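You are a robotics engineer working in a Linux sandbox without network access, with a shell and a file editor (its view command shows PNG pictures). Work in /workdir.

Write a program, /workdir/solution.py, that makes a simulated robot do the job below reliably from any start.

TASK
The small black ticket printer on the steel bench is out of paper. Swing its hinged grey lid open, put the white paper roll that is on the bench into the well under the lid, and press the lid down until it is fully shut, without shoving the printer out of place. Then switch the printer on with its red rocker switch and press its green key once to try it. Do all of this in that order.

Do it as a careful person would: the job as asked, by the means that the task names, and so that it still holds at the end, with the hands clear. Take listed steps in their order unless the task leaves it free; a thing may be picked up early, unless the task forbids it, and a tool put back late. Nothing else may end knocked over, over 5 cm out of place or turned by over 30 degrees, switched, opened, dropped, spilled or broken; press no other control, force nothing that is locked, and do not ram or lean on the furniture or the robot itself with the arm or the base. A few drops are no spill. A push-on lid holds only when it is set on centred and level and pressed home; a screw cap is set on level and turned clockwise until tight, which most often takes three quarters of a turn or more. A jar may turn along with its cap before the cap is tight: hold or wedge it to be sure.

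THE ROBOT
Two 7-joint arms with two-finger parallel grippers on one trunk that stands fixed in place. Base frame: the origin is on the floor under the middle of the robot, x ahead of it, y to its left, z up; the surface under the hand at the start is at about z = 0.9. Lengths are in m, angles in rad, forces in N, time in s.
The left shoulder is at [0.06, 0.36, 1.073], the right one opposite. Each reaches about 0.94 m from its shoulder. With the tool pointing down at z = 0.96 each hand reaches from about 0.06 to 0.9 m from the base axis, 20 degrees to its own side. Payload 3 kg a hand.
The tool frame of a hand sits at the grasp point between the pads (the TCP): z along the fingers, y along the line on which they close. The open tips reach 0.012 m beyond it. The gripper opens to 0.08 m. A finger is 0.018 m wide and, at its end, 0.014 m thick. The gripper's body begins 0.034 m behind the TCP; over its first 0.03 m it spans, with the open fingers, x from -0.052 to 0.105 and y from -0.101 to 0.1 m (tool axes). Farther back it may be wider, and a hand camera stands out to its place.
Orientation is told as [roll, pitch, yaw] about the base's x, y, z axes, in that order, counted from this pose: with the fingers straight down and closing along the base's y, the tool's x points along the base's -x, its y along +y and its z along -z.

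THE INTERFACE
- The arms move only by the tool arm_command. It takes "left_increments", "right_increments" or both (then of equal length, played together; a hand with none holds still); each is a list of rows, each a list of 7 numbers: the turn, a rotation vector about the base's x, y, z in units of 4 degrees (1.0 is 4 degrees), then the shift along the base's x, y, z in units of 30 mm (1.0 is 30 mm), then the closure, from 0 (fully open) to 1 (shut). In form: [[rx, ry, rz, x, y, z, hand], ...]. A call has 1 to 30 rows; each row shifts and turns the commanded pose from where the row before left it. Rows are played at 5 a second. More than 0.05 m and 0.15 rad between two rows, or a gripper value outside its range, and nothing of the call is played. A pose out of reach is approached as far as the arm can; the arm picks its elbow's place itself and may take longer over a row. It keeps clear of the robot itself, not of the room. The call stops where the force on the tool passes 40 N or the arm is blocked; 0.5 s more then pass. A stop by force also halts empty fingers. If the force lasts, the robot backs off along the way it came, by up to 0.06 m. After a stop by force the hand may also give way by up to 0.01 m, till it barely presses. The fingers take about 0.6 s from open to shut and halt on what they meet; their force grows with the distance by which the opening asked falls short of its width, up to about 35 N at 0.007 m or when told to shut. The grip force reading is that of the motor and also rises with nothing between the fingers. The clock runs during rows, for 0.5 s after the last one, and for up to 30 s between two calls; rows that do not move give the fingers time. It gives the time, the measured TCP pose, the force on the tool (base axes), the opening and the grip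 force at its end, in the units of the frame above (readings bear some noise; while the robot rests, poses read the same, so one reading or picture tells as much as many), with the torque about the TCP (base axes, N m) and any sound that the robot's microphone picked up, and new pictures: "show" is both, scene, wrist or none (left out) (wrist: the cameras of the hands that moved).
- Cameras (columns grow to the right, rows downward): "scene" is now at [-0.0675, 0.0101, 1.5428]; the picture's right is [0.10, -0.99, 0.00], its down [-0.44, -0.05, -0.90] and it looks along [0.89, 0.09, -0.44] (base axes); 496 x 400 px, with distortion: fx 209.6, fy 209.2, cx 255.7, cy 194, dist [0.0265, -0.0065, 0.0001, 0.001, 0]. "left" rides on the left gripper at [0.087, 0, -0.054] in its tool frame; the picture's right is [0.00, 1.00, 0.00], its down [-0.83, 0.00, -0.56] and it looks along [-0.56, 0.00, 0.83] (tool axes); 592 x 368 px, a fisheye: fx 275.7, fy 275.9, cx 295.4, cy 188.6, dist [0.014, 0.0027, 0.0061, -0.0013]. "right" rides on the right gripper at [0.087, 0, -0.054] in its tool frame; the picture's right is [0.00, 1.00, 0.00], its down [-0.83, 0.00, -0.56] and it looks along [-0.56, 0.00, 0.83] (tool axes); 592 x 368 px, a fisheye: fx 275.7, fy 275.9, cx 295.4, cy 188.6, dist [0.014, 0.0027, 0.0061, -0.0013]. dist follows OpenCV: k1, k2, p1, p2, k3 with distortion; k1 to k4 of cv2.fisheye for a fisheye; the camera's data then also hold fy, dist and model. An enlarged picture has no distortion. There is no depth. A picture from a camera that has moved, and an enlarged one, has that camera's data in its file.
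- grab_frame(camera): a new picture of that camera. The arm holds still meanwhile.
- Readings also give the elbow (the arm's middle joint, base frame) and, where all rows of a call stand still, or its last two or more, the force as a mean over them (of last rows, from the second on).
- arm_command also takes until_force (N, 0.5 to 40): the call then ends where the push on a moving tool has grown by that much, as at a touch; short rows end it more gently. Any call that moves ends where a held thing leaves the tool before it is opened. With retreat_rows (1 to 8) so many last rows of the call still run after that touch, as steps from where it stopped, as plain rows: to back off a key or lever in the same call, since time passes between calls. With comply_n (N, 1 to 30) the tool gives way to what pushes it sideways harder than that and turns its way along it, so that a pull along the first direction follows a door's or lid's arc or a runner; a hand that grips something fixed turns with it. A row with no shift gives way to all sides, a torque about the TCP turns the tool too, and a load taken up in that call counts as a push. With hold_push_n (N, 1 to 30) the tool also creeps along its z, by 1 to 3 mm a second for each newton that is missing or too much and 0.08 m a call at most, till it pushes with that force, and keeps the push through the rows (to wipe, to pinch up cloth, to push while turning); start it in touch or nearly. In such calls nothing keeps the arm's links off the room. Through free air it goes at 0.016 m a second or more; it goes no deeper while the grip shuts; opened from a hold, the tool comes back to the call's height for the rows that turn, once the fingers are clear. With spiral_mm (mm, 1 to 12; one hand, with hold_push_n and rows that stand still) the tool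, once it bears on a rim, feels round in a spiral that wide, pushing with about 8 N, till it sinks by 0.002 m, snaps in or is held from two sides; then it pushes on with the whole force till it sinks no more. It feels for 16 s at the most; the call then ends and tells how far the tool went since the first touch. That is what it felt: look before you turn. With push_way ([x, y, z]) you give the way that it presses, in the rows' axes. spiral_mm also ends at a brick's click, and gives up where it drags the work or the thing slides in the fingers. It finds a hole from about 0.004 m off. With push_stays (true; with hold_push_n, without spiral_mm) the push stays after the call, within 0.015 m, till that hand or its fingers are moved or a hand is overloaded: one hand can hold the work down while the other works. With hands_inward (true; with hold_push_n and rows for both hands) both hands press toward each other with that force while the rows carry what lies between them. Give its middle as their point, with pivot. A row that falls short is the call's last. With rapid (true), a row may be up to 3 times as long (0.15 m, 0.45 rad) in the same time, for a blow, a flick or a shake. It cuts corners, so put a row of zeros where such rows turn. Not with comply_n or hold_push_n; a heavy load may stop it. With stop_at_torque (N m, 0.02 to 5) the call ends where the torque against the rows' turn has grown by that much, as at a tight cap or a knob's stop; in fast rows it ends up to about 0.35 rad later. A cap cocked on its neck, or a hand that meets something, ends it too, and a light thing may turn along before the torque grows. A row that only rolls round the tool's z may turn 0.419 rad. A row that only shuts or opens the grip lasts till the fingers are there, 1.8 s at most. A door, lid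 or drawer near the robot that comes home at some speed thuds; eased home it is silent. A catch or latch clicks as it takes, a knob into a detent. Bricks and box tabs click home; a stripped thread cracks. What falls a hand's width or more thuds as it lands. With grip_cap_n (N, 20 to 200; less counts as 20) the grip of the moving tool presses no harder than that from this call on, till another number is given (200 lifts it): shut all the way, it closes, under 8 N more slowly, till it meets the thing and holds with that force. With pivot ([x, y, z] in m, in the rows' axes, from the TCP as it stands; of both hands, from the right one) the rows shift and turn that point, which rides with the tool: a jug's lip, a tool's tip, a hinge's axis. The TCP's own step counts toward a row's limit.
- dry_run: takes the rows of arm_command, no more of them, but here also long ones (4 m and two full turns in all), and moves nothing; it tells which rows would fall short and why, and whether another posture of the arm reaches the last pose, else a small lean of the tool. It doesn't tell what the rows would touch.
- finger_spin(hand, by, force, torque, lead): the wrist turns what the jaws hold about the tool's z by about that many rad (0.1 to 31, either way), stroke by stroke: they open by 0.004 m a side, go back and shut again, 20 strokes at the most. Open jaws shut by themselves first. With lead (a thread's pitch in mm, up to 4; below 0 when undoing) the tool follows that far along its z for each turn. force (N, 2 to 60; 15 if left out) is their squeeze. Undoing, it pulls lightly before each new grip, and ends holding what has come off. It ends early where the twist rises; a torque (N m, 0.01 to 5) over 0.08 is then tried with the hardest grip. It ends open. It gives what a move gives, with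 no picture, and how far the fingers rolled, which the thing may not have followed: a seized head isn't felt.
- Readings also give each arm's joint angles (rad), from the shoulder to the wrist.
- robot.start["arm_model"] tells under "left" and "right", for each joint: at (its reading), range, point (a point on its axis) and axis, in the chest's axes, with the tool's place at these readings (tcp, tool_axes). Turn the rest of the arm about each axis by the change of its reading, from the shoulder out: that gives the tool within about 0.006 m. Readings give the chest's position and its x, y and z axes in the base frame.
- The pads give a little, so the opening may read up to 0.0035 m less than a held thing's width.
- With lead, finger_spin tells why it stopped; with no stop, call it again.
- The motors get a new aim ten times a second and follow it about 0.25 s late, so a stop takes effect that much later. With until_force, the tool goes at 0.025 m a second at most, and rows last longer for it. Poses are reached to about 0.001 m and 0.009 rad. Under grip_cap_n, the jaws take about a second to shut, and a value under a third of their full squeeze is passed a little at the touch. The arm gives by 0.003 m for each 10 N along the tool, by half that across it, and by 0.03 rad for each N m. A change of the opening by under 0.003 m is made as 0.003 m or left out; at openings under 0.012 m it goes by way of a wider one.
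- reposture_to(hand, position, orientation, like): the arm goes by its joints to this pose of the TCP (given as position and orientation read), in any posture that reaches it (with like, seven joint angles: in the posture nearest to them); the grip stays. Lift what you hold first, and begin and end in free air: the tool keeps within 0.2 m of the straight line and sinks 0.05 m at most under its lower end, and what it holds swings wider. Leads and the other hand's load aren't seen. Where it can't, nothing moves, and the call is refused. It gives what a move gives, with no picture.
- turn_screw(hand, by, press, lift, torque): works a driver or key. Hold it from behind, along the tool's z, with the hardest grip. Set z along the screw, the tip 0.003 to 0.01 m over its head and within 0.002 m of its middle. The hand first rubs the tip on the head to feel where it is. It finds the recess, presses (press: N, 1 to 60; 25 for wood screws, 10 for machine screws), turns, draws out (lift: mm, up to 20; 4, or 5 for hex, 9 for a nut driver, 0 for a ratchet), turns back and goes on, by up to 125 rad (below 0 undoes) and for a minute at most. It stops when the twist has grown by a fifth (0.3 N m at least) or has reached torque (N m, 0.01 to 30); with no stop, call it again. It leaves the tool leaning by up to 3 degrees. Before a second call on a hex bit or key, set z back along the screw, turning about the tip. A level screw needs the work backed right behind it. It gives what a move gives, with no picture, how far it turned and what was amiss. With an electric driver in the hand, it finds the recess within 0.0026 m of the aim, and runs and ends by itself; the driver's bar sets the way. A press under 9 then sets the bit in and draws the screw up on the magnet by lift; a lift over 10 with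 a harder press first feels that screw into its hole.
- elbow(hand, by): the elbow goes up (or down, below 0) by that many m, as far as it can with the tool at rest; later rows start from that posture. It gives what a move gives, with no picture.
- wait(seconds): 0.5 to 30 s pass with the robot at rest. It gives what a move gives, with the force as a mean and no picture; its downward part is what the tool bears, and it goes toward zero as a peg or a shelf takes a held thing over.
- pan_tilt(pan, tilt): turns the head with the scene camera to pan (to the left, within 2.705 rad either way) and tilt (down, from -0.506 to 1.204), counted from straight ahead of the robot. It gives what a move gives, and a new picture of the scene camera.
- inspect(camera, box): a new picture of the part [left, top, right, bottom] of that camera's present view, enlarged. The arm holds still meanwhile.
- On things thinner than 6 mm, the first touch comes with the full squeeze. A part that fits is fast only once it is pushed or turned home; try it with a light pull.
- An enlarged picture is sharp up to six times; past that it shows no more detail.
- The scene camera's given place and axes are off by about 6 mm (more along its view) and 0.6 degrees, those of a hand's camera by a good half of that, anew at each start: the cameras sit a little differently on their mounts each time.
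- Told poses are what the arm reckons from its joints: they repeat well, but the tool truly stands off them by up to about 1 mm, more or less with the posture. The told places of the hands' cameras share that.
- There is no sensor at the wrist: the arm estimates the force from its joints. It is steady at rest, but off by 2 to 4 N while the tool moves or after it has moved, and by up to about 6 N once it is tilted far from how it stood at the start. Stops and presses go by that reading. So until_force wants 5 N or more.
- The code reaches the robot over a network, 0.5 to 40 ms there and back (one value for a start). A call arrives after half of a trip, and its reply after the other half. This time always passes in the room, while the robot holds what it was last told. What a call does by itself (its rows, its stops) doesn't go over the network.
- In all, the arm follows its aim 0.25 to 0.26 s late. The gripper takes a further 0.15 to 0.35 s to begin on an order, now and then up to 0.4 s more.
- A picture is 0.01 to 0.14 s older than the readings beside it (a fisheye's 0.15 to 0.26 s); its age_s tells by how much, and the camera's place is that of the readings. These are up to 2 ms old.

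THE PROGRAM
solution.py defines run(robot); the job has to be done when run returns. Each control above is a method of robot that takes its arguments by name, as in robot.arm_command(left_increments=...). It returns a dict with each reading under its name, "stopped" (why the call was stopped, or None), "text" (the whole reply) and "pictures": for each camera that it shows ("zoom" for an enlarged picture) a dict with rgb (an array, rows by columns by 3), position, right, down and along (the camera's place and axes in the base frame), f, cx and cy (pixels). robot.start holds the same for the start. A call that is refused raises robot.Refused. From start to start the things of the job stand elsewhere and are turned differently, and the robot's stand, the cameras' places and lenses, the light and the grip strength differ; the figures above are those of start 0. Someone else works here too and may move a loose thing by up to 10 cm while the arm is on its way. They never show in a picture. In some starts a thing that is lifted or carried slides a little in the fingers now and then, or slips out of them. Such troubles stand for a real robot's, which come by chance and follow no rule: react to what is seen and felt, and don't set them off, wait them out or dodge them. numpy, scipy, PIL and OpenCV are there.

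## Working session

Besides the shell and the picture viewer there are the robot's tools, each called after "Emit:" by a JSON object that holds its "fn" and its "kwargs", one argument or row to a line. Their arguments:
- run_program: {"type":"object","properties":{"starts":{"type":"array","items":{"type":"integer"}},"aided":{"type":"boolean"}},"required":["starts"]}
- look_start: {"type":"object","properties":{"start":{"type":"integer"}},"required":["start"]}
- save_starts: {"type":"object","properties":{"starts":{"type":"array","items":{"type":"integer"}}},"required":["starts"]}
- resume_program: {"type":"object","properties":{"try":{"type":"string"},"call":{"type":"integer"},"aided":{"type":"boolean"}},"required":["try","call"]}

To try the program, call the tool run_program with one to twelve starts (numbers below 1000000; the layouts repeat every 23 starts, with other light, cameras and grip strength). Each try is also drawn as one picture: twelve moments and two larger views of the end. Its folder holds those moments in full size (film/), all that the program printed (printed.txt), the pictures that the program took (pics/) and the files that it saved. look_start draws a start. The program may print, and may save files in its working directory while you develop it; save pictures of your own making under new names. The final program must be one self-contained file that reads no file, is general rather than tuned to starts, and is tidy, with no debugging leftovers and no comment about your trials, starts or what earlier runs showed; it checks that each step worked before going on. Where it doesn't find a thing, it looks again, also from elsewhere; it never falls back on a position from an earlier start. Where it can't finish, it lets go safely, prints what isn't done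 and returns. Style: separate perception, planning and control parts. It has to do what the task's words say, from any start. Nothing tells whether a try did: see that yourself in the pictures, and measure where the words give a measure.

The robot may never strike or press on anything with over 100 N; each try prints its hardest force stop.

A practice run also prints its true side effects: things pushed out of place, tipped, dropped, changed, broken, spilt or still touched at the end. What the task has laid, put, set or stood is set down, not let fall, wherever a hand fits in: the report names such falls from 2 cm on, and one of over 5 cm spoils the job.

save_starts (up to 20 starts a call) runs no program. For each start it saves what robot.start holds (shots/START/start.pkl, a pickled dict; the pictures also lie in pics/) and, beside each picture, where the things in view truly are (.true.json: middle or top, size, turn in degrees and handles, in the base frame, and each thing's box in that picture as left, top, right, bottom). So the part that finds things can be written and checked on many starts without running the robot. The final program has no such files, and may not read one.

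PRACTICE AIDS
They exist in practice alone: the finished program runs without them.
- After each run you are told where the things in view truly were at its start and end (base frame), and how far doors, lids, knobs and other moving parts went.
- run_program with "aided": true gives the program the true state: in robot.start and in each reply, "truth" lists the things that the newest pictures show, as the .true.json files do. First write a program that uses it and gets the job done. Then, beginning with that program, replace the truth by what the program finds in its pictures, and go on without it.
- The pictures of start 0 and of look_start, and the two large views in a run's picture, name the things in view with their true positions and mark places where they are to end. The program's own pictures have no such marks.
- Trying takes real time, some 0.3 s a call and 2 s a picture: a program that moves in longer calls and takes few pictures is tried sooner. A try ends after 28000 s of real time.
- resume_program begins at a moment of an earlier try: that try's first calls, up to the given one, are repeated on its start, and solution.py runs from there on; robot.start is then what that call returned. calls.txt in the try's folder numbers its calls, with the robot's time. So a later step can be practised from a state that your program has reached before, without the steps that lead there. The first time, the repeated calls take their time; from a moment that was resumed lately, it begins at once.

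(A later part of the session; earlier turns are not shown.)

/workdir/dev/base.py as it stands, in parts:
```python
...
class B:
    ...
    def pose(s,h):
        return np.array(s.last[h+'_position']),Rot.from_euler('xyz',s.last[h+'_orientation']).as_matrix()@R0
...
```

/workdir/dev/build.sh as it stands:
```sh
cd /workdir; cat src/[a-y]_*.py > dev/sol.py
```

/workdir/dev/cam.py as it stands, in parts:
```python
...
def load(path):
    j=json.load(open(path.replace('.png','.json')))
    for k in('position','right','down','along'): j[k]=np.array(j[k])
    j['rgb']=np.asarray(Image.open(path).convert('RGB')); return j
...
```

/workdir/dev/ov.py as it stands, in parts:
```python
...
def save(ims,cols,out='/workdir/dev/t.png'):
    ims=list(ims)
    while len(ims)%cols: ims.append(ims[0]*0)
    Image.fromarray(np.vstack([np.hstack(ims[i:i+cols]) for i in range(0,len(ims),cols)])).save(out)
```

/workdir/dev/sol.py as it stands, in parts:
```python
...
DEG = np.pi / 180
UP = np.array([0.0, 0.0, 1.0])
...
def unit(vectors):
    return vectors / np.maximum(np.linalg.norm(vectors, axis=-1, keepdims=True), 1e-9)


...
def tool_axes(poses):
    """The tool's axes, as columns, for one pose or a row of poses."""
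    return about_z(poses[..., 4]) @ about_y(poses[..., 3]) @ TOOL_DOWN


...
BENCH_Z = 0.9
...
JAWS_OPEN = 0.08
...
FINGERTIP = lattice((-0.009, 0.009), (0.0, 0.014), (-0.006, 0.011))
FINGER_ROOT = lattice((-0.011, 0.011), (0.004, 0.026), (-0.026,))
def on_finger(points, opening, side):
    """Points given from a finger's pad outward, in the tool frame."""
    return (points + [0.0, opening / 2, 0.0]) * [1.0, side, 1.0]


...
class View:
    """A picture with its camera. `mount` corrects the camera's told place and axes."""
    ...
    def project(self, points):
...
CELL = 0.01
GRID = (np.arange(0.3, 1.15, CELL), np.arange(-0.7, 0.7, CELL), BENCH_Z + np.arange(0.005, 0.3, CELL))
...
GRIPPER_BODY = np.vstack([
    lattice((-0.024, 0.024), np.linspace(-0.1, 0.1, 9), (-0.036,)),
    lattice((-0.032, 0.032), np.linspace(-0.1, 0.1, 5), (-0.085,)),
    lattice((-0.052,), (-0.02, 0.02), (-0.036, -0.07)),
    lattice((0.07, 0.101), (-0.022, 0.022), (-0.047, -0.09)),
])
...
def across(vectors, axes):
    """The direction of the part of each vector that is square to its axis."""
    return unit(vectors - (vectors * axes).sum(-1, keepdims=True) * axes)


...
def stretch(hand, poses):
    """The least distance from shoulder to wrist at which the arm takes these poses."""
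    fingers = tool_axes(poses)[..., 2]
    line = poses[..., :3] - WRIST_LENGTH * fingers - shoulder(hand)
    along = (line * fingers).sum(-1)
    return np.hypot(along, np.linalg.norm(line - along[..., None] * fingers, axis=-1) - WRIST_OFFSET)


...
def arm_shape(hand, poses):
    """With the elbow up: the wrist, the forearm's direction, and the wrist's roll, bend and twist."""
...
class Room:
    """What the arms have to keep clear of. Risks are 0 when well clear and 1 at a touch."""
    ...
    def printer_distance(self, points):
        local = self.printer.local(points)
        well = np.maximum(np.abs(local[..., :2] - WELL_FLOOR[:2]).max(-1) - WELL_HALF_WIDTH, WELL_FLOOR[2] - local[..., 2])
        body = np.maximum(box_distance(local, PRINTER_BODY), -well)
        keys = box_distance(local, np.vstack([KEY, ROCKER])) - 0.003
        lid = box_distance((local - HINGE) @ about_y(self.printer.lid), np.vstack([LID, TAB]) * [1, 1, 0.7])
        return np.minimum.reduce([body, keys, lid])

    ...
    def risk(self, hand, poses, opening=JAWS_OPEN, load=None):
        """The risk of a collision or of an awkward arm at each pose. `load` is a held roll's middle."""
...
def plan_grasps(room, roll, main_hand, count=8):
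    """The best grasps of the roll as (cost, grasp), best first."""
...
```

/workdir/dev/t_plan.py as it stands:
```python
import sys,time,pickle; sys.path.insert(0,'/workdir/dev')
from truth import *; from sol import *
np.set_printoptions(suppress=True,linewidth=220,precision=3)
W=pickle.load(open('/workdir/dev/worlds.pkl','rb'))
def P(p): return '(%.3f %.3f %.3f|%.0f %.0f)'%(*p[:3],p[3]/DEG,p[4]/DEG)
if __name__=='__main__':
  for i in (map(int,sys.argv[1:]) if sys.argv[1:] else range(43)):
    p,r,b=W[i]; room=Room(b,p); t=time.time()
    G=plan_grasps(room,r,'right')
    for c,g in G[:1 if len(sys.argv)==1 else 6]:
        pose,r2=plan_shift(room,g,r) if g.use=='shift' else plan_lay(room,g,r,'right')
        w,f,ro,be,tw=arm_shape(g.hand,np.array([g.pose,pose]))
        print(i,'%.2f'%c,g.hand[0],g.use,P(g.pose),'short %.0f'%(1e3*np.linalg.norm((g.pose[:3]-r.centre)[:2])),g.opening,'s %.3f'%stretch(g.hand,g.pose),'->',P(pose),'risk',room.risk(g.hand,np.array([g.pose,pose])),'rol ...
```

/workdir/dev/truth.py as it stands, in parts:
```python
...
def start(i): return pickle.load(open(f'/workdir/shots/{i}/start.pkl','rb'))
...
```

View /workdir/start0/pics/000_scene.png

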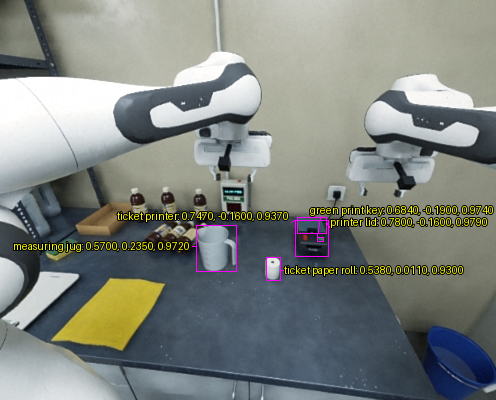

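```bash
cd /workdir; cat dev/exp_old.py; cat dev/base.py; cat dev/truth.py; cat dev/t_printer.py; cat dev/ov.py; cat dev/pr.sh; cat dev/cam.py | head -40; ls shots/7 shots/7/pics
```

```text
import pickle
import numpy as np
from scipy.spatial.transform import Rotation as Rot
R0=np.diag([-1.,1,-1])
def rpy(r=0,p=0,y=0): return Rot.from_euler('xyz',np.radians([r,p,y])).as_matrix()@R0
def Ry(a): return Rot.from_euler('y',a,degrees=True).as_matrix()
def stretch(h,p,R):
    S=np.array([.06,.36 if h=='left' else -.36,1.073]); z=R[:,2]; d=p-.207*z-S; a=d@z
    return np.hypot(a,np.sqrt(d@d-a*a)-.088)
class B:
    def __init__(s,robot):
        s.r=robot; s.last=robot.start; s.g={h:1-robot.start[h+'_gripper_width']/.08 for h in('left','right')}; s.n=0
        s.cmd={h:s.pose(h) for h in s.g}
    def pose(s,h):
        return np.array(s.last[h+'_position']),Rot.from_euler('xyz',s.last[h+'_orientation']).as_matrix()@R0
    def go(s,h,p=None,R=None,g=None,v=.03,w=.12,hold=0,**k):
        p0,Ra=s.cmd[h]
        p=p0 if p is None else np.array(p,float); R=Ra if R is None else R
        if g is not None: s.g[h]=float(np.clip(g,0,1))
        rv=Rot.from_matrix(R@Ra.T).as_rotvec(); d=p-p0
        n=max(1,int(np.ceil(max(np.linalg.norm(d)/v,np.linalg.norm(rv)/w))))
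        rows=[[*(np.degrees(rv)/4/n),*(d/.03/n),s.g[h]]]*n+[[0]*6+[s.g[h]]]*hold
        s.cmd[h]=(p,R)
        for i in range(0,len(rows),30):
            s.last=s.r.arm_command(**{h+'_increments':[[float(x) for x in r] for r in rows[i:i+30]]},**k)
            if s.last['stopped'] or 'out of reach' in s.last['text']: s.cmd[h]=s.pose(h); break
        s.say(h,p)
        return s.last
    def rep(s,h,p,R,like=None):
        k={} if like is None else dict(like=[float(x) for x in like])
        s.last=s.r.reposture_to(hand=h,position=[float(x) for x in p],orientation=[float(x) for x in Rot.from_matrix(R@R0.T).as_euler('xyz')],**k)
        s.cmd[h]=(np.array(p,float),R); s.say(h,p)
    def say(s,h,p=None):
        L=s.last
        print(h[0],'t',L['t'],'p',L[h+'_position'],'' if p is None else ('e',((np.array(L[h+'_position'])-p)*1000).round(1).tolist()),'o',np.degrees(L[h+'_orientation']).round(0),'F',L.get(h+'_mean force',L[h+'_force']),'w',L[h+'_gripper_width'],L[h+'_finger_force'],'q4',L[h+'_joint angles'][3],L['stopped'] or '',*[l for l in L['text'].split('\n') if 'reach' in l or 'heard' in l.lower()])
    def snap(s,cam,name=None,box=None):
        r=s.r.grab_frame(camera=cam) if box is None else s.r.inspect(camera=cam,box=box)
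        return r
    def truth(s,*names):
        T={t['name']:t for t in s.last.get('truth',[])}
        print('       ',*[(n.split()[-1],t['now']) if 'now' in t else (n.split()[-1],t['centre'],t.get('yaw'),t.get('tilt')) for n,t in T.items() if n in (names or ('printer lid','ticket printer'))])
        return T
def run(robot):
    b=B(robot); N=('ticket paper roll','ticket printer')
    piv=np.array([.848,-.161,.975])
    R=rpy(0,-40,0); c=np.array([.538,.011,.93]); g=c+[0,0,.015]
    b.go('right',g-.09*R[:,2]+[0,0,.03],R,v=.045)
    b.go('right',g-.05*R[:,2],R)
    b.snap('right')
    b.go('right',g,R,v=.02)
    b.go('right',g=1,grip_cap_n=200)
    b.snap('right')
    b.go('right',g+[0,0,.03],R)
    b.go('right',[.52,-.03,.965],rpy(0,0,-40))
    b.go('right',[.52,-.05,.945],rpy(0,50,-90))
    b.snap('right');b.truth(*N)
    b.go('right',[.52,-.05,.92],v=.004,until_force=6);b.truth(*N)
    b.snap('scene',box=[200,200,400,350])
    b.go('right',g=0,hold=2);b.truth(*N)
    p,R=b.cmd['right']
    b.go('right',p-.06*R[:,2]+[0,0,.03]);b.truth(*N)
    R=rpy(0,-8,0)
    b.go('right',[.50,-.04,1.03],R)
    b.last=dict(b.last,truth=b.snap('right')['truth']); T=b.truth(*N); print(T['ticket paper roll'])
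    c=np.array(T['ticket paper roll']['centre'])
    b.go('right',c+[0,0,.05],R)
    b.go('right',c+[0,0,.020],R,v=.01)
    b.go('right',g=1)
    b.snap('right')
    b.go('right',c+[0,0,.12],R)
    b.go('right',[.782,-.161,1.047],R)
    b.snap('right');b.truth(*N)
    b.go('right',[.782,-.161,.98],R,v=.02)
    b.go('right',[.782,-.161,.95],R,v=.004,until_force=6);b.truth(*N)
    b.snap('right')
    b.go('right',g=1-.066/.08,hold=2);b.truth(*N)
    b.go('right',[.782,-.161,1.02],R,v=.015);b.truth(*N)
    b.go('right',[.76,-.16,1.13],R,v=.045)
    b.snap('right');b.truth(*N)
    R=rpy(0,-45,0)
    def hook(th,u=.124): return piv+Ry(th)@np.array([-u,0,.022])
    b.go('right',[.82,-.16,1.14],R,g=.15)
    b.go('right',hook(100,.145),R)
    b.go('right',hook(100),R,v=.01)
    for th in (85,70,60): b.go('right',hook(th),rpy(0,-45+(100-th)*.5,0),v=.01); b.truth()
    R=rpy(0,-15,0)
    b.go('right',[.696,-.125,1.01],R,g=1,hold=3)
    b.go('right',[.696,-.125,.987],R,v=.004,until_force=7)
    b.go('right',[.696,-.125,1.01],R)
    b.go('right',[.689,-.19,1.01],R)
    b.snap('right')
    b.go('right',[.689,-.19,.983],R,v=.004,until_force=7)
    b.go('right',[.68,-.18,1.03],R)
    b.snap('right')
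    b.go('right',[.62,-.16,1.05],R,g=0)
    b.snap('right')
    b.last=robot.wait(seconds=2); b.say('right')
    b.snap('right')
import pickle
import numpy as np
from scipy.spatial.transform import Rotation as Rot
R0=np.diag([-1.,1,-1])
def rpy(r=0,p=0,y=0): return Rot.from_euler('xyz',np.radians([r,p,y])).as_matrix()@R0
def Ry(a): return Rot.from_euler('y',a,degrees=True).as_matrix()
def stretch(h,p,R):
    S=np.array([.06,.36 if h=='left' else -.36,1.073]); z=R[:,2]; d=p-.207*z-S; a=d@z
    return np.hypot(a,np.sqrt(d@d-a*a)-.088)
class B:
    def __init__(s,robot):
        s.r=robot; s.last=robot.start; s.g={h:1-robot.start[h+'_gripper_width']/.08 for h in('left','right')}; s.n=0
        s.cmd={h:s.pose(h) for h in s.g}
    def pose(s,h):
        return np.array(s.last[h+'_position']),Rot.from_euler('xyz',s.last[h+'_orientation']).as_matrix()@R0
    def go(s,h,p=None,R=None,g=None,v=.03,w=.12,hold=0,**k):
        p0,Ra=s.cmd[h]
        p=p0 if p is None else np.array(p,float); R=Ra if R is None else R
        if g is not None: s.g[h]=float(np.clip(g,0,1))
        rv=Rot.from_matrix(R@Ra.T).as_rotvec(); d=p-p0
        n=max(1,int(np.ceil(max(np.linalg.norm(d)/v,np.linalg.norm(rv)/w))))
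        rows=[[*(np.degrees(rv)/4/n),*(d/.03/n),s.g[h]]]*n+[[0]*6+[s.g[h]]]*hold
        s.cmd[h]=(p,R)
        for i in range(0,len(rows),30):
            s.last=s.r.arm_command(**{h+'_increments':[[float(x) for x in r] for r in rows[i:i+30]]},**k)
            if s.last['stopped'] or 'out of reach' in s.last['text']: s.cmd[h]=s.pose(h); break
        s.say(h,p)
        return s.last
    def rep(s,h,p,R,like=None):
        k={} if like is None else dict(like=[float(x) for x in like])
        s.last=s.r.reposture_to(hand=h,position=[float(x) for x in p],orientation=[float(x) for x in Rot.from_matrix(R@R0.T).as_euler('xyz')],**k)
        s.cmd[h]=(np.array(p,float),R); s.say(h,p)
    def say(s,h,p=None):
        L=s.last
        print(h[0],'t',L['t'],'p',L[h+'_position'],'' if p is None else ('e',((np.array(L[h+'_position'])-p)*1000).round(1).tolist()),'o',np.degrees(L[h+'_orientation']).round(0),'F',L.get(h+'_mean force',L[h+'_force']),'w',L[h+'_gripper_width'],L[h+'_finger_force'],'q4',L[h+'_joint angles'][3],L['stopped'] or '',*[l for l in L['text'].split('\n') if 'reach' in l or 'heard' in l.lower()])
    def snap(s,cam,name=None,box=None):
        r=s.r.grab_frame(camera=cam) if box is None else s.r.inspect(camera=cam,box=box)
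        return r
    def truth(s,*names):
        T={t['name']:t for t in s.last.get('truth',[])}
        print('       ',*[(n.split()[-1],t['now']) if 'now' in t else (n.split()[-1],t['centre'],t.get('yaw'),t.get('tilt')) for n,t in T.items() if n in (names or ('printer lid','ticket printer'))])
        return T
import json,glob,numpy as np,pickle,functools
@functools.cache
def truth(i):
    T={}
    for f in sorted(glob.glob(f'/workdir/shots/{i}/pics/*.true.json')):
        for t in json.load(open(f))['things']: T[t['name']]=t
    return T
@functools.cache
def start(i): return pickle.load(open(f'/workdir/shots/{i}/start.pkl','rb'))
def off(i): return np.array(truth(i)['printer lid']['pivot'])-[.847,-.16,.975]
import sys,time; sys.path.insert(0,'/workdir/dev')
from truth import *; from sol import *
np.set_printoptions(suppress=True,linewidth=200,precision=1)
def views(i,cal=True):
    s=start(i); V={}; M={}
    for h in('left','right'):
        ax=Rotation.from_euler('xyz',s[h+'_orientation']).as_matrix()@TOOL_DOWN; p=np.array(s[h+'_position'])
        M[h]=calibrate_mount(s['pictures'][h],p,ax,s[h+'_gripper_width']) if cal else np.zeros(6)
        V[h]=View(s['pictures'][h],M[h]); V[h].ignore_fingers(p,ax,s[h+'_gripper_width'])
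    V['scene']=View(s['pictures']['scene'])
    return V,M
if __name__=='__main__':
  E=[];MM=[]
  for i in range(43):
    t=time.time(); V,M=views(i); t1=time.time()-t; MM+=list(M.values())
    p=find_printer(list(V.values())); tr=np.array([.747,-.16])+off(i)[:2]
    if p is None: print(i,'none'); continue
    q=refine_printer([V['right']],p); V0,_=views(i,False); q0=refine_printer([V0['right']],p)
    e=[[(a.x-tr[0])*1e3,(a.y-tr[1])*1e3,a.yaw/DEG] for a in(p,q,q0)]; E.append(np.ravel(e))
    print(i,M['left']*1e3,M['right']*1e3,E[-1],p.lid/DEG,[round(printer_support([v],p,.003),2).item() for v in V.values()],round(t1,1),round(time.time()-t,1))
  print(np.mean(E,0),np.std(E,0)); print(np.mean(MM,0)*1e3,np.std(MM,0)*1e3)
import sys; sys.path.insert(0,'/workdir/dev')
from sol import *
from PIL import Image
def overlay(v,bodies,k=2,gam=.7,col=(255,255,0)):
    im=cv2.resize((255*(v.rgb/255)**gam).astype('uint8'),None,fx=k,fy=k,interpolation=cv2.INTER_CUBIC)
    for b in bodies:
        px=(v.project(silhouette(v,b,48,6))+.5)*k-.5
        cv2.polylines(im,[np.rint(px*8).astype('int32')],False,col,1,cv2.LINE_AA,3)
    return im
def save(ims,cols,out='/workdir/dev/t.png'):
    ims=list(ims)
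    while len(ims)%cols: ims.append(ims[0]*0)
    Image.fromarray(np.vstack([np.hstack(ims[i:i+cols]) for i in range(0,len(ims),cols)])).save(out)
cut -c1-300 $1/printed.txt | awk '{ if ($0 ~ /^    /) printf "%s", $0; else printf "\n%s", $0}' | grep -v '^$' | sed 's/  */ /g; s/; the commanded pose now.*tool got//'
import numpy as np, cv2, json, pickle
from PIL import Image
def load(path):
    j=json.load(open(path.replace('.png','.json')))
    for k in('position','right','down','along'): j[k]=np.array(j[k])
    j['rgb']=np.asarray(Image.open(path).convert('RGB')); return j
def proj(c,P):
    P=np.asarray(P,float); d=P-c['position']
    x,y,z=d@c['right'],d@c['down'],d@c['along']
    m=c.get('model'); k=c.get('dist'); fy=c.get('fy',c['f'])
    if m=='fisheye':
        r=np.hypot(x,y); th=np.arctan2(r,z); t2=th*th
        s=th*(1+t2*(k[0]+t2*(k[1]+t2*(k[2]+t2*k[3]))))/np.maximum(r,1e-9); a,b=x*s,y*s
    else:
        z=np.maximum(z,1e-6); a,b=x/z,y/z
        if m=='radial':
            r2=a*a+b*b; s=1+r2*(k[0]+r2*(k[1]+r2*k[4]))
            a,b=a*s+2*k[2]*a*b+k[3]*(r2+2*a*a),b*s+k[2]*(r2+2*b*b)+2*k[3]*a*b
    return np.stack([c['cx']+c['f']*a,c['cy']+fy*b],-1)
def ortho(c,o,u,v,su,sv,res=.00025,grid=.01,gam=.7):
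    o,u,v=map(lambda a:np.array(a,float),(o,u,v))
    nu,nv=int(su/res),int(sv/res)
    U,V=np.meshgrid((np.arange(nu)-nu//2)*res,(np.arange(nv)-nv//2)*res)
    uv=proj(c,o+U[...,None]*u+V[...,None]*v).astype('f4')
    im=cv2.remap(c['rgb'],uv[...,0],uv[...,1],cv2.INTER_CUBIC)
    im=(255*(im/255.)**gam).astype('uint8')
    if grid:
        ov=im.copy(); st=int(round(grid/res))
        for i in range(nu//2%st,nu,st):
            cv2.line(ov,(i,0),(i,nv),(255,255,0),1); cv2.putText(im,'%d'%round((i-nu//2)*res*1000),(i+1,10),0,.3,(255,255,255),1)
        for i in range(nv//2%st,nv,st):
            cv2.line(ov,(0,i),(nu,i),(255,255,0),1); cv2.putText(im,'%d'%round((i-nv//2)*res*1000),(1,i-1),0,.3,(255,255,255),1)
        im=cv2.addWeighted(im,.8,ov,.2,0)
    return im
shots/7:
pics
start.pkl

shots/7/pics:
000_left.json
000_left.png
000_left.true.json
000_right.json
000_right.png
000_right.true.json
000_scene.json
000_scene.png
000_scene.true.json
```

```bash
cd /workdir; bash dev/build.sh; cat > dev/t_break.py <<'EOF'
from t_plan import *
def breakdown(room,hand,pose,opening=JAWS_OPEN):
    poses=pose[None]; axes=tool_axes(poses)
    fingers=np.vstack([on_finger(np.vstack([FINGERTIP,FINGER_ROOT]),opening,s) for s in(-1,1)])
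    wrist,forearm,roll,bend,twist=arm_shape(hand,poses)
    T=lambda t:poses[0,:3]+t@axes[0].T
    groups={'body':(T(GRIPPER_BODY),0),'fing':(T(fingers),0),'neck':(T(np.outer([-.13,-.18,-.23],UP)),.05),'wrist':(wrist,.062),'fore':(wrist-np.linspace(0,.3,6)[1:,None]*forearm,.05)}
    out=[]
    for n,(p,r) in groups.items():
        cells=(p-[a[0] for a in GRID])/CELL
        cl=ndimage.map_coordinates(room.bench.clutter,cells.T,order=1,cval=1.)
        g=[(cl-r).min(),(room.printer_distance(p)-r).min(),(room.bench.back+.005-p[:,0]-r).min(),(p[:,2]-BENCH_Z-r).min()]
        out.append(n+' '+','.join('%s%.0f'%(k,x*1e3) for k,x in zip('cpwb',g) if x<.035))
    return ' | '.join(out)+' | s %.3f roll %.0f bend %.0f tw %.0f risk %.2f'%(stretch(hand,pose),roll[0]/DEG,bend[0]/DEG,twist[0]/DEG,room.risk(hand,poses,opening)[0])
if __name__=='__main__':
  for i in map(int,sys.argv[1:]):
    p,r,b=W[i]; room=Room(b,p); print('==',i,'roll %.3f %.3f back %.3f'%(r.x,r.y,b.back))
    for c,g in plan_grasps(room,r,'right',6):
        print('%.2f'%c,g.hand[0],g.use,P(g.pose),'short %.0f'%(1e3*np.linalg.norm((g.pose[:3]-r.centre)[:2])),g.opening,breakdown(room,g.hand,g.pose,g.opening))
EOF
cd dev; python t_break.py 1 8 11 6 15 22 7 19 12 5
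```

```text
== 1 roll 0.853 0.031 back 0.980
3.82 r lay (0.846 0.034 0.950|-47 -18) short 8 0.08 body p0,b8 | fing p23 | neck  | wrist  | fore  | s 0.700 roll 40 bend 61 tw -62 risk 1.08
3.97 r lay (0.846 0.034 0.950|-47 -18) short 8 0.066 body p0,b8 | fing p29 | neck  | wrist  | fore  | s 0.700 roll 40 bend 61 tw -62 risk 1.08
4.26 r shift (0.841 0.035 0.950|-47 -18) short 13 0.08 body p2,b8 | fing p24 | neck  | wrist  | fore  | s 0.697 roll 40 bend 61 tw -63 risk 0.92
4.33 r shift (0.838 0.036 0.950|-47 -18) short 16 0.08 body p2,b8 | fing p25 | neck  | wrist  | fore  | s 0.695 roll 41 bend 61 tw -63 risk 0.86
4.39 r shift (0.839 0.038 0.946|57 156) short 16 0.08 body p3,b22 | fing p31,b32 | neck  | wrist  | fore  | s 0.698 roll 54 bend 62 tw 105 risk 0.77
4.41 r shift (0.841 0.035 0.950|-47 -18) short 13 0.066 body p2,b8 | fing p31 | neck  | wrist  | fore  | s 0.697 roll 40 bend 61 tw -63 risk 0.92
== 8 roll 0.843 -0.047 back 0.980
3.10 r lay (0.837 -0.041 0.950|-47 -42) short 8 0.08 body p2,b8 | fing p7 | neck  | wrist  | fore  | s 0.700 roll 46 bend 78 tw -78 risk 0.87
3.25 r lay (0.837 -0.041 0.950|-47 -42) short 8 0.066 body p2,b8 | fing p13 | neck  | wrist  | fore  | s 0.700 roll 46 bend 78 tw -78 risk 0.87
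3.29 r lay (0.840 -0.045 0.950|-47 -30) short 3 0.066 body p2,b8 | fing p5 | neck  | wrist  | fore  | s 0.676 roll 44 bend 63 tw -73 risk 0.82
3.91 r shift (0.833 -0.039 0.950|-47 -36) short 13 0.08 body p2,b8 | fing p7 | neck  | wrist  | fore  | s 0.684 roll 45 bend 70 tw -77 risk 0.83
3.97 r lay (0.837 -0.042 0.945|-41 -36) short 8 0.08 body p-2,b14 | fing p4,b31 | neck  | wrist  | fore  | s 0.692 roll 39 bend 73 tw -72 risk 1.23
3.99 r lay (0.841 -0.045 0.950|-47 -36) short 3 0.08 body p-2,b8 | fing p1 | neck  | wrist  | fore  | s 0.688 roll 45 bend 70 tw -76 risk 1.25
== 11 roll 0.853 0.008 back 0.980
3.74 r lay (0.846 0.011 0.950|-47 -24) short 8 0.08 body p2,b8 | fing p8 | neck  | wrist  | fore  | s 0.698 roll 42 bend 65 tw -66 risk 0.87
3.89 r lay (0.846 0.011 0.950|-47 -24) short 8 0.066 body p2,b8 | fing p14 | neck  | wrist  | fore  | s 0.698 roll 42 bend 65 tw -66 risk 0.87
4.58 r lay (0.850 0.008 0.945|-41 0) short 3 0.066 body p-2,b14 | fing p1,b31 | neck p32 | wrist p17 | fore  | s 0.679 roll 24 bend 48 tw -38 risk 1.18
4.63 r lay (0.850 0.008 0.945|-41 0) short 3 0.08 body p-2,b14 | fing p-2,b31 | neck p32 | wrist p17 | fore  | s 0.679 roll 24 bend 48 tw -38 risk 1.24
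4.72 l lay (0.850 0.008 0.945|-41 6) short 3 0.066 body p-2,b14 | fing p-2,b31 | neck p25 | wrist  | fore c32 | s 0.677 roll 28 bend 51 tw 45 risk 1.18
4.78 l lay (0.850 0.008 0.945|-41 6) short 3 0.08 body p-2,b14 | fing p1,b31 | neck p25 | wrist  | fore c32 | s 0.677 roll 28 bend 51 tw 45 risk 1.18
== 6 roll 0.880 0.065 back 0.980
2.33 l lay (0.877 0.064 0.950|-47 30) short 3 0.08 body p9,b8 | fing  | neck p34 | wrist  | fore c22 | s 0.700 roll 42 bend 66 tw 67 risk 0.54
2.48 l lay (0.877 0.064 0.950|-47 30) short 3 0.066 body p9,b8 | fing  | neck p34 | wrist  | fore c22 | s 0.700 roll 42 bend 66 tw 67 risk 0.54
3.40 l lay (0.873 0.061 0.950|-47 30) short 8 0.08 body p5,b8 | fing  | neck p32 | wrist  | fore c24 | s 0.697 roll 42 bend 65 tw 67 risk 0.76
3.55 l lay (0.873 0.061 0.950|-47 30) short 8 0.066 body p5,b8 | fing  | neck p32 | wrist  | fore c24 | s 0.697 roll 42 bend 65 tw 67 risk 0.76
4.24 l lay (0.877 0.064 0.946|57 -150) short 3 0.08 body p4,b22 | fing b32 | neck p17 | wrist  | fore c21 | s 0.691 roll 55 bend 60 tw -104 risk 0.83
4.39 l lay (0.877 0.064 0.946|57 -150) short 3 0.066 body p4,b22 | fing b32 | neck p17 | wrist  | fore c21 | s 0.691 roll 55 bend 60 tw -104 risk 0.83
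== 15 roll 0.917 0.040 back 0.980
9.41 l shift (0.899 0.036 0.946|57 -168) short 19 0.08 body p5,b22 | fing b32 | neck p23 | wrist  | fore c0 | s 0.695 roll 47 bend 44 tw -120 risk 1.58
9.56 l shift (0.899 0.036 0.946|57 -168) short 19 0.066 body p5,b22 | fing b32 | neck p23 | wrist  | fore c0 | s 0.695 roll 47 bend 44 tw -120 risk 1.58
9.58 l shift (0.895 0.035 0.946|57 -168) short 23 0.08 body p9,b22 | fing b32 | neck p22 | wrist  | fore c0 | s 0.692 roll 47 bend 43 tw -119 risk 1.33
9.73 l shift (0.895 0.035 0.946|57 -168) short 23 0.066 body p9,b22 | fing b32 | neck p22 | wrist  | fore c0 | s 0.692 roll 47 bend 43 tw -119 risk 1.33
9.86 l shift (0.902 0.037 0.946|57 -168) short 16 0.08 body p2,b22 | fing b32 | neck p23 | wrist  | fore c-1 | s 0.698 roll 46 bend 44 tw -121 risk 1.88
10.01 l shift (0.902 0.037 0.946|57 -168) short 16 0.066 body p2,b22 | fing b32 | neck p23 | wrist  | fore c-1 | s 0.698 roll 46 bend 44 tw -121 risk 1.88
== 22 roll 0.928 0.079 back 0.980
9.73 l shift (0.909 0.075 0.950|-47 12) short 19 0.08 body p14,b8 | fing  | neck  | wrist  | fore c-15 | s 0.699 roll 32 bend 51 tw 47 risk 2.30
9.88 l shift (0.909 0.075 0.950|-47 12) short 19 0.066 body p14,b8 | fing  | neck  | wrist  | fore c-15 | s 0.699 roll 32 bend 51 tw 47 risk 2.30
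10.09 l shift (0.910 0.071 0.946|57 -156) short 19 0.08 body p23,b22 | fing b32 | neck p34 | wrist  | fore c-4 | s 0.707 roll 130 bend 55 tw -114 risk 2.04
10.22 l shift (0.905 0.076 0.945|-41 6) short 23 0.08 body p23,b14 | fing b31 | neck  | wrist  | fore c-16 | s 0.698 roll 22 bend 52 tw 36 risk 2.23
10.23 l shift (0.905 0.074 0.950|-47 12) short 23 0.08 body p13,b8 | fing  | neck  | wrist  | fore c-14 | s 0.696 roll 32 bend 50 tw 48 risk 2.15
10.24 l shift (0.910 0.071 0.946|57 -156) short 19 0.066 body p23,b22 | fing b32 | neck p34 | wrist  | fore c-4 | s 0.707 roll 130 bend 55 tw -114 risk 2.04
== 7 roll 0.950 0.062 back 0.980
18.10 l shift (0.927 0.059 0.946|57 -174) short 23 0.08 body p4,b22 | fing b32 | neck  | wrist  | fore c-11 | s 0.707 roll 143 bend 40 tw -133 risk 3.77
18.25 l shift (0.927 0.059 0.946|57 -174) short 23 0.066 body p4,b22 | fing b32 | neck  | wrist  | fore c-11 | s 0.707 roll 143 bend 40 tw -133 risk 3.77
19.34 l shift (0.931 0.060 0.946|57 -174) short 19 0.08 body p8,b22 | fing w35,b32 | neck  | wrist  | fore c-13 | s 0.710 roll 144 bend 41 tw -134 risk 4.45
19.49 l shift (0.931 0.060 0.946|57 -174) short 19 0.066 body p8,b22 | fing b32 | neck  | wrist  | fore c-13 | s 0.710 roll 144 bend 41 tw -134 risk 4.45
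20.83 l shift (0.934 0.062 0.946|57 -180) short 16 0.08 body p13,b22 | fing b32 | neck  | wrist  | fore c-19 | s 0.709 roll 150 bend 36 tw -143 risk 4.90
20.98 l shift (0.934 0.062 0.946|57 -180) short 16 0.066 body p13,b22 | fing b32 | neck  | wrist  | fore c-19 | s 0.709 roll 150 bend 36 tw -143 risk 4.90
== 19 roll 0.972 0.124 back 1.040
37.77 l shift (0.950 0.122 0.946|57 -174) short 23 0.08 body b22 | fing b32 | neck  | wrist c5 | fore c-60 | s 0.708 roll 147 bend 37 tw -139 risk 9.12
37.92 l shift (0.950 0.122 0.946|57 -174) short 23 0.066 body b22 | fing b32 | neck  | wrist c5 | fore c-60 | s 0.708 roll 147 bend 37 tw -139 risk 9.12
44.38 l shift (0.953 0.124 0.946|57 -180) short 19 0.08 body b22 | fing b32 | neck  | wrist c-2,b33 | fore c-66 | s 0.709 roll 156 bend 33 tw -149 risk 10.79
44.53 l shift (0.953 0.124 0.946|57 -180) short 19 0.066 body b22 | fing b32 | neck  | wrist c-2,b33 | fore c-66 | s 0.709 roll 156 bend 33 tw -149 risk 10.79
44.93 l shift (0.950 0.126 0.950|-47 -6) short 23 0.08 body b8 | fing  | neck  | wrist c4 | fore c-65 | s 0.711 roll 170 bend 44 tw 14 risk 12.30
45.08 l shift (0.950 0.126 0.950|-47 -6) short 23 0.066 body b8 | fing  | neck  | wrist c4 | fore c-65 | s 0.711 roll 170 bend 44 tw 14 risk 12.30
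== 12 roll 0.829 0.212 back 0.980
0.54 l lay (0.828 0.210 0.945|-41 54) short 3 0.08 body b14 | fing b31 | neck  | wrist  | fore c23 | s 0.649 roll 41 bend 72 tw 83 risk 0.11
0.66 l lay (0.825 0.206 0.945|-41 54) short 8 0.08 body b14 | fing b31 | neck  | wrist  | fore c25 | s 0.648 roll 41 bend 72 tw 84 risk 0.09
0.69 l lay (0.828 0.210 0.945|-41 54) short 3 0.066 body b14 | fing b31 | neck  | wrist  | fore c23 | s 0.649 roll 41 bend 72 tw 83 risk 0.11
0.81 l lay (0.825 0.206 0.945|-41 54) short 8 0.066 body b14 | fing b31 | neck  | wrist  | fore c25 | s 0.648 roll 41 bend 72 tw 84 risk 0.09
0.91 l lay (0.828 0.210 0.950|-47 54) short 3 0.08 body b8 | fing  | neck  | wrist  | fore c21 | s 0.645 roll 48 bend 72 tw 87 risk 0.19
1.05 l lay (0.825 0.206 0.950|-47 54) short 8 0.08 body b8 | fing  | neck  | wrist  | fore c22 | s 0.644 roll 48 bend 72 tw 87 risk 0.17
== 5 roll 0.786 0.076 back 0.980
0.00 r lay (0.783 0.076 0.945|-41 0) short 3 0.08 body b14 | fing b31 | neck  | wrist  | fore  | s 0.657 roll 30 bend 48 tw -48 risk 0.00
0.15 r lay (0.783 0.076 0.945|-41 0) short 3 0.066 body b14 | fing b31 | neck  | wrist  | fore  | s 0.657 roll 30 bend 48 tw -48 risk 0.00
0.15 l lay (0.783 0.075 0.945|-41 30) short 3 0.08 body b14 | fing b31 | neck  | wrist  | fore  | s 0.618 roll 41 bend 58 tw 75 risk 0.00
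0.20 r lay (0.778 0.076 0.945|-41 0) short 8 0.08 body b14 | fing b31 | neck  | wrist  | fore  | s 0.653 roll 30 bend 47 tw -49 risk 0.00
0.25 r lay (0.783 0.076 0.950|-47 0) short 3 0.08 body b8 | fing  | neck  | wrist  | fore  | s 0.648 roll 38 bend 42 tw -55 risk 0.03
0.30 l lay (0.783 0.075 0.945|-41 30) short 3 0.066 body b14 | fing b31 | neck  | wrist  | fore  | s 0.618 roll 41 bend 58 tw 75 risk 0.00
```

```bash
cd /workdir; ls runs/010_start0 runs/010_start0/film runs/009_start0; python - <<'EOF'
import pickle,numpy as np
s=pickle.load(open('shots/0/start.pkl','rb'))
import pprint; pprint.pprint(s['arm_model']['left'],width=200); print(s.keys())
EOF
cat runs/010_start0/calls.txt | head -20 | cut -c1-200
```

```text
runs/009_start0:
calls.txt
film
film.png
pics
printed.txt
solution.py

runs/010_start0:
calls.txt
film
film.png
pics
printed.txt
solution.py

runs/010_start0/film:
00_0s.png
01_6s.png
02_17s.png
03_23s.png
04_34s.png
05_40s.png
06_55s.png
07_60s.png
08_72s.png
09_77s.png
10_89s.png
11_92s.png
{'at': [0.34174, -0.22201, 0.14224, 1.64148, 0.03159, 1.72055, 0.48573],
 'axis': [[0.0, 0.0, -1.0], [0.3352, 0.9422, 0.0], [0.2075, -0.0738, -0.9754], [0.4621, 0.8863, 0.0312], [-0.8747, 0.4613, -0.1485], [0.4665, 0.8845, 0.0001], [0.0006, -0.0004, 1.0]],
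 'point': [[0.06, 0.36, 0.0], [0.06, 0.36, 0.0], [-0.0056, 0.3833, 0.3082], [0.0656, 0.3456, 0.3262], [0.3894, 0.1719, 0.4648], [0.3894, 0.1719, 0.4648], [0.4672, 0.1309, 0.3577]],
 'range': [[-2.86234, 2.86234], [-1.72788, 1.72788], [-2.86234, 2.86234], [0.10472, 3.03687], [-2.86234, 2.86234], [-0.57596, 3.12414], [-3.64774, 2.07694]],
 'slides': [False, False, False, False, False, False, False],
 'tcp': [0.4671, 0.1309, 0.2577],
 'tool_axes': [[-1.0, -0.0004, 0.0006], [-0.0004, 1.0, 0.0004], [-0.0006, 0.0004, -1.0]]}
dict_keys(['stopped', 'text', 't', 'left_position', 'left_orientation', 'left_force', 'left_moment', 'left_gripper_width', 'left_finger_force', 'left_joint angles', 'left_elbow', 'right_position', 'right_orientation', 'right_force', 'right_moment', 'right_gripper_width', 'right_finger_force', 'right_joint angles', 'right_elbow', 'chest position', 'chest axes', 'head pan, tilt', 'pictures', 'arm_model'])
1 3.0 s arm_command
2 5.9 s arm_command
3 8.4 s arm_command
4 9.8 s arm_command
5 11.7 s arm_command
6 13.0 s arm_command
7 14.4 s arm_command
8 15.7 s arm_command
9 17.1 s arm_command
10 18.4 s arm_command
11 19.8 s arm_command
12 21.2 s arm_command
13 22.5 s arm_command
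14 24.2 s arm_command
15 25.2 s arm_command
16 27.4 s arm_command
17 28.6 s arm_command
18 29.7 s arm_command
19 30.9 s arm_command
20 32.0 s arm_command
```

```bash
cd /workdir; cat > dev/fk.py <<'EOF'
from truth import *; from sol import *
M=start(0)['arm_model']
def fk(hand,q):
    m=M[hand]; R=np.eye(3); t=np.array([0,0,1.073]); P=[];A=[]
    for qi,at,p,a in zip(q,m['at'],np.array(m['point']),np.array(m['axis'])):
        P.append(R@p+t); A.append(R@a)
        r=Rotation.from_rotvec(unit(a)*(qi-at)).as_matrix(); t=t+R@(p-r@p); R=R@r
    return np.array(P),np.array(A),R@m['tcp']+t,R@np.array(m['tool_axes']).T
EOF
cat > dev/t_arm.py <<'EOF'
from fk import *; from ov import *
from cam import load
ims=[]
for i in (0,7):
    s=start(i); v=View(s['pictures']['scene']); k=2
    im=cv2.resize(v.rgb.astype('uint8'),None,fx=k,fy=k,interpolation=cv2.INTER_CUBIC)
    for h in SIDE:
        P,A,tcp,ax=fk(h,s[h+'_joint angles']); w=P[5]; f=-A[4]; y=A[5]; fing=ax[:,2]; out=across(f,fing)
        S=[(w,.05),(w+.07*y,.05),(w-.22*f,.055),(w-.3*f,.055),(w-.18*f+.05*y,.045),(w-.14*f+.08*y,.03),(w-.08*f+.09*y,.03),(w+.088*out,.045),(w+.088*out-.035*fing,.045),(w+.088*out+.07*fing,.045)]
        for c,r in S:
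            d=unit(c-v.position); a=unit(np.cross(d,UP)); b=np.cross(d,a); t=np.linspace(0,2*np.pi,40)
            px=(v.project(c+r*(np.outer(np.cos(t),a)+np.outer(np.sin(t),b)))+.5)*k-.5
            cv2.polylines(im,[np.rint(px).astype('int32')],True,(255,0,0),1,cv2.LINE_AA)
    ims.append(im[:500])
save(ims,1)
EOF
cd dev; python t_arm.py
```

```text
(no output)
```

View /workdir/dev/t.png

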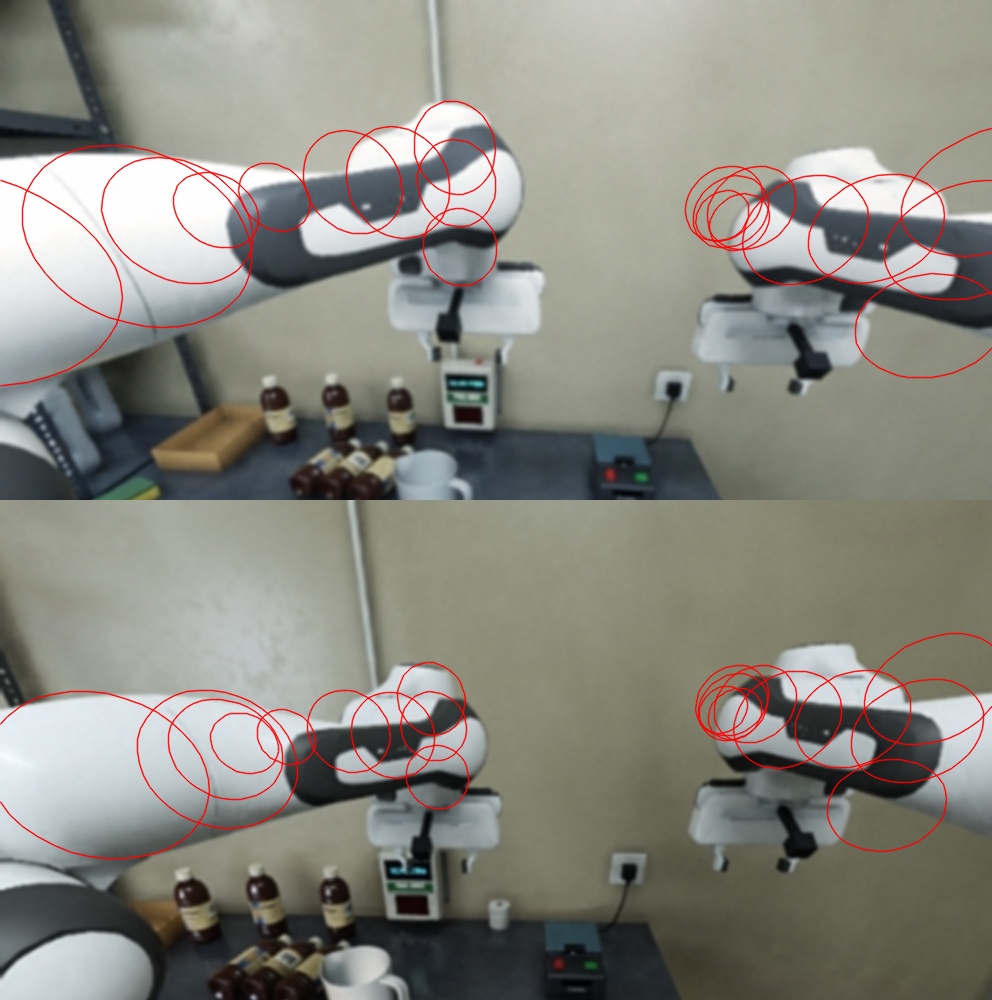

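View /workdir/runs/010_start0/film.png

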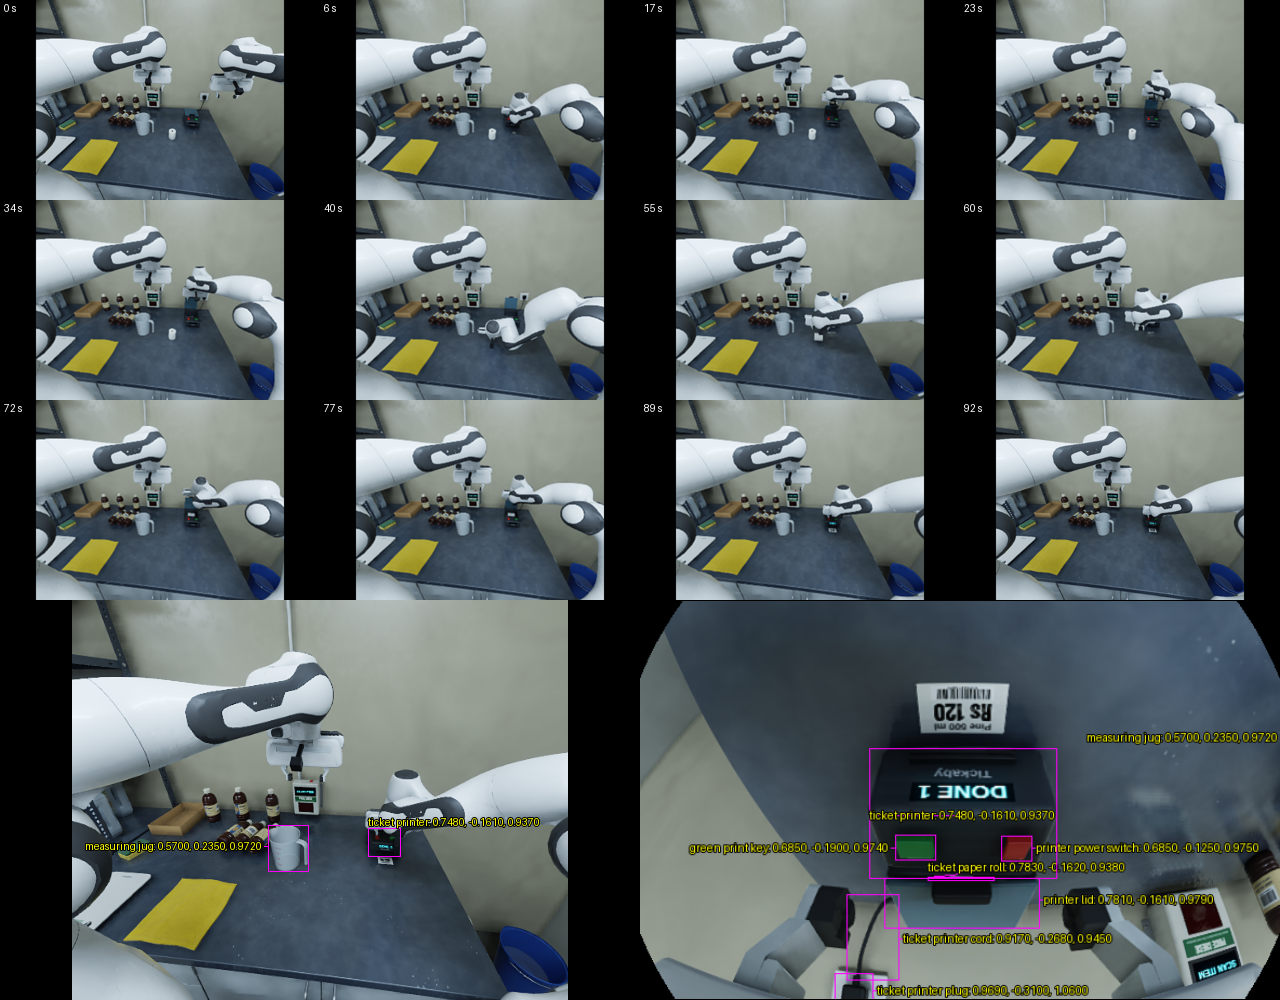

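```bash
cd /workdir/dev; python - <<'EOF'
from fk import *
import pprint; pprint.pprint(M['right'],width=200)
EOF
sed -i 's/y=A\[5\];/y=unit(np.cross(f,ax[:,2]))*-SIDE[h];/' t_arm.py; python t_arm.py; grep -c . ../runs/010_start0/printed.txt; ls ../runs/010_start0/pics | head -30
```

```text
{'at': [0.08238, -0.32009, 0.07243, 1.85302, 0.02164, 1.60762, 0.14957],
 'axis': [[0.0, 0.0, 1.0], [-0.0823, 0.9966, 0.0], [-0.3136, -0.0259, 0.9492], [-0.1505, 0.9883, -0.0228], [0.9878, 0.1513, 0.037], [-0.1514, 0.9885, -0.0011], [0.0004, -0.0011, -1.0]],
 'point': [[0.06, -0.36, 0.0], [0.06, -0.36, 0.0], [-0.0391, -0.3682, 0.2999], [0.0382, -0.3558, 0.3258], [0.4143, -0.2963, 0.4225], [0.4143, -0.2963, 0.4225], [0.5013, -0.2831, 0.3155]],
 'range': [[-2.86234, 2.86234], [-1.72788, 1.72788], [-2.86234, 2.86234], [0.10472, 3.03687], [-2.86234, 2.86234], [-0.57596, 3.12414], [-3.64774, 2.07694]],
 'slides': [False, False, False, False, False, False, False],
 'tcp': [0.5013, -0.2832, 0.2155],
 'tool_axes': [[-1.0, -0.0023, -0.0004], [-0.0023, 1.0, -0.0011], [0.0004, -0.0011, -1.0]]}
49
032_right.json
032_right.png
036_right.json
036_right.png
041_right.json
041_right.png
043_zoom.json
043_zoom.png
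048_right.json
048_right.png
052_right.json
052_right.png
056_right.json
056_right.png
060_right.json
060_right.png
064_right.json
064_right.png
078_right.json
078_right.png
081_right.json
081_right.png
084_right.json
084_right.png
086_right.json
086_right.png
```

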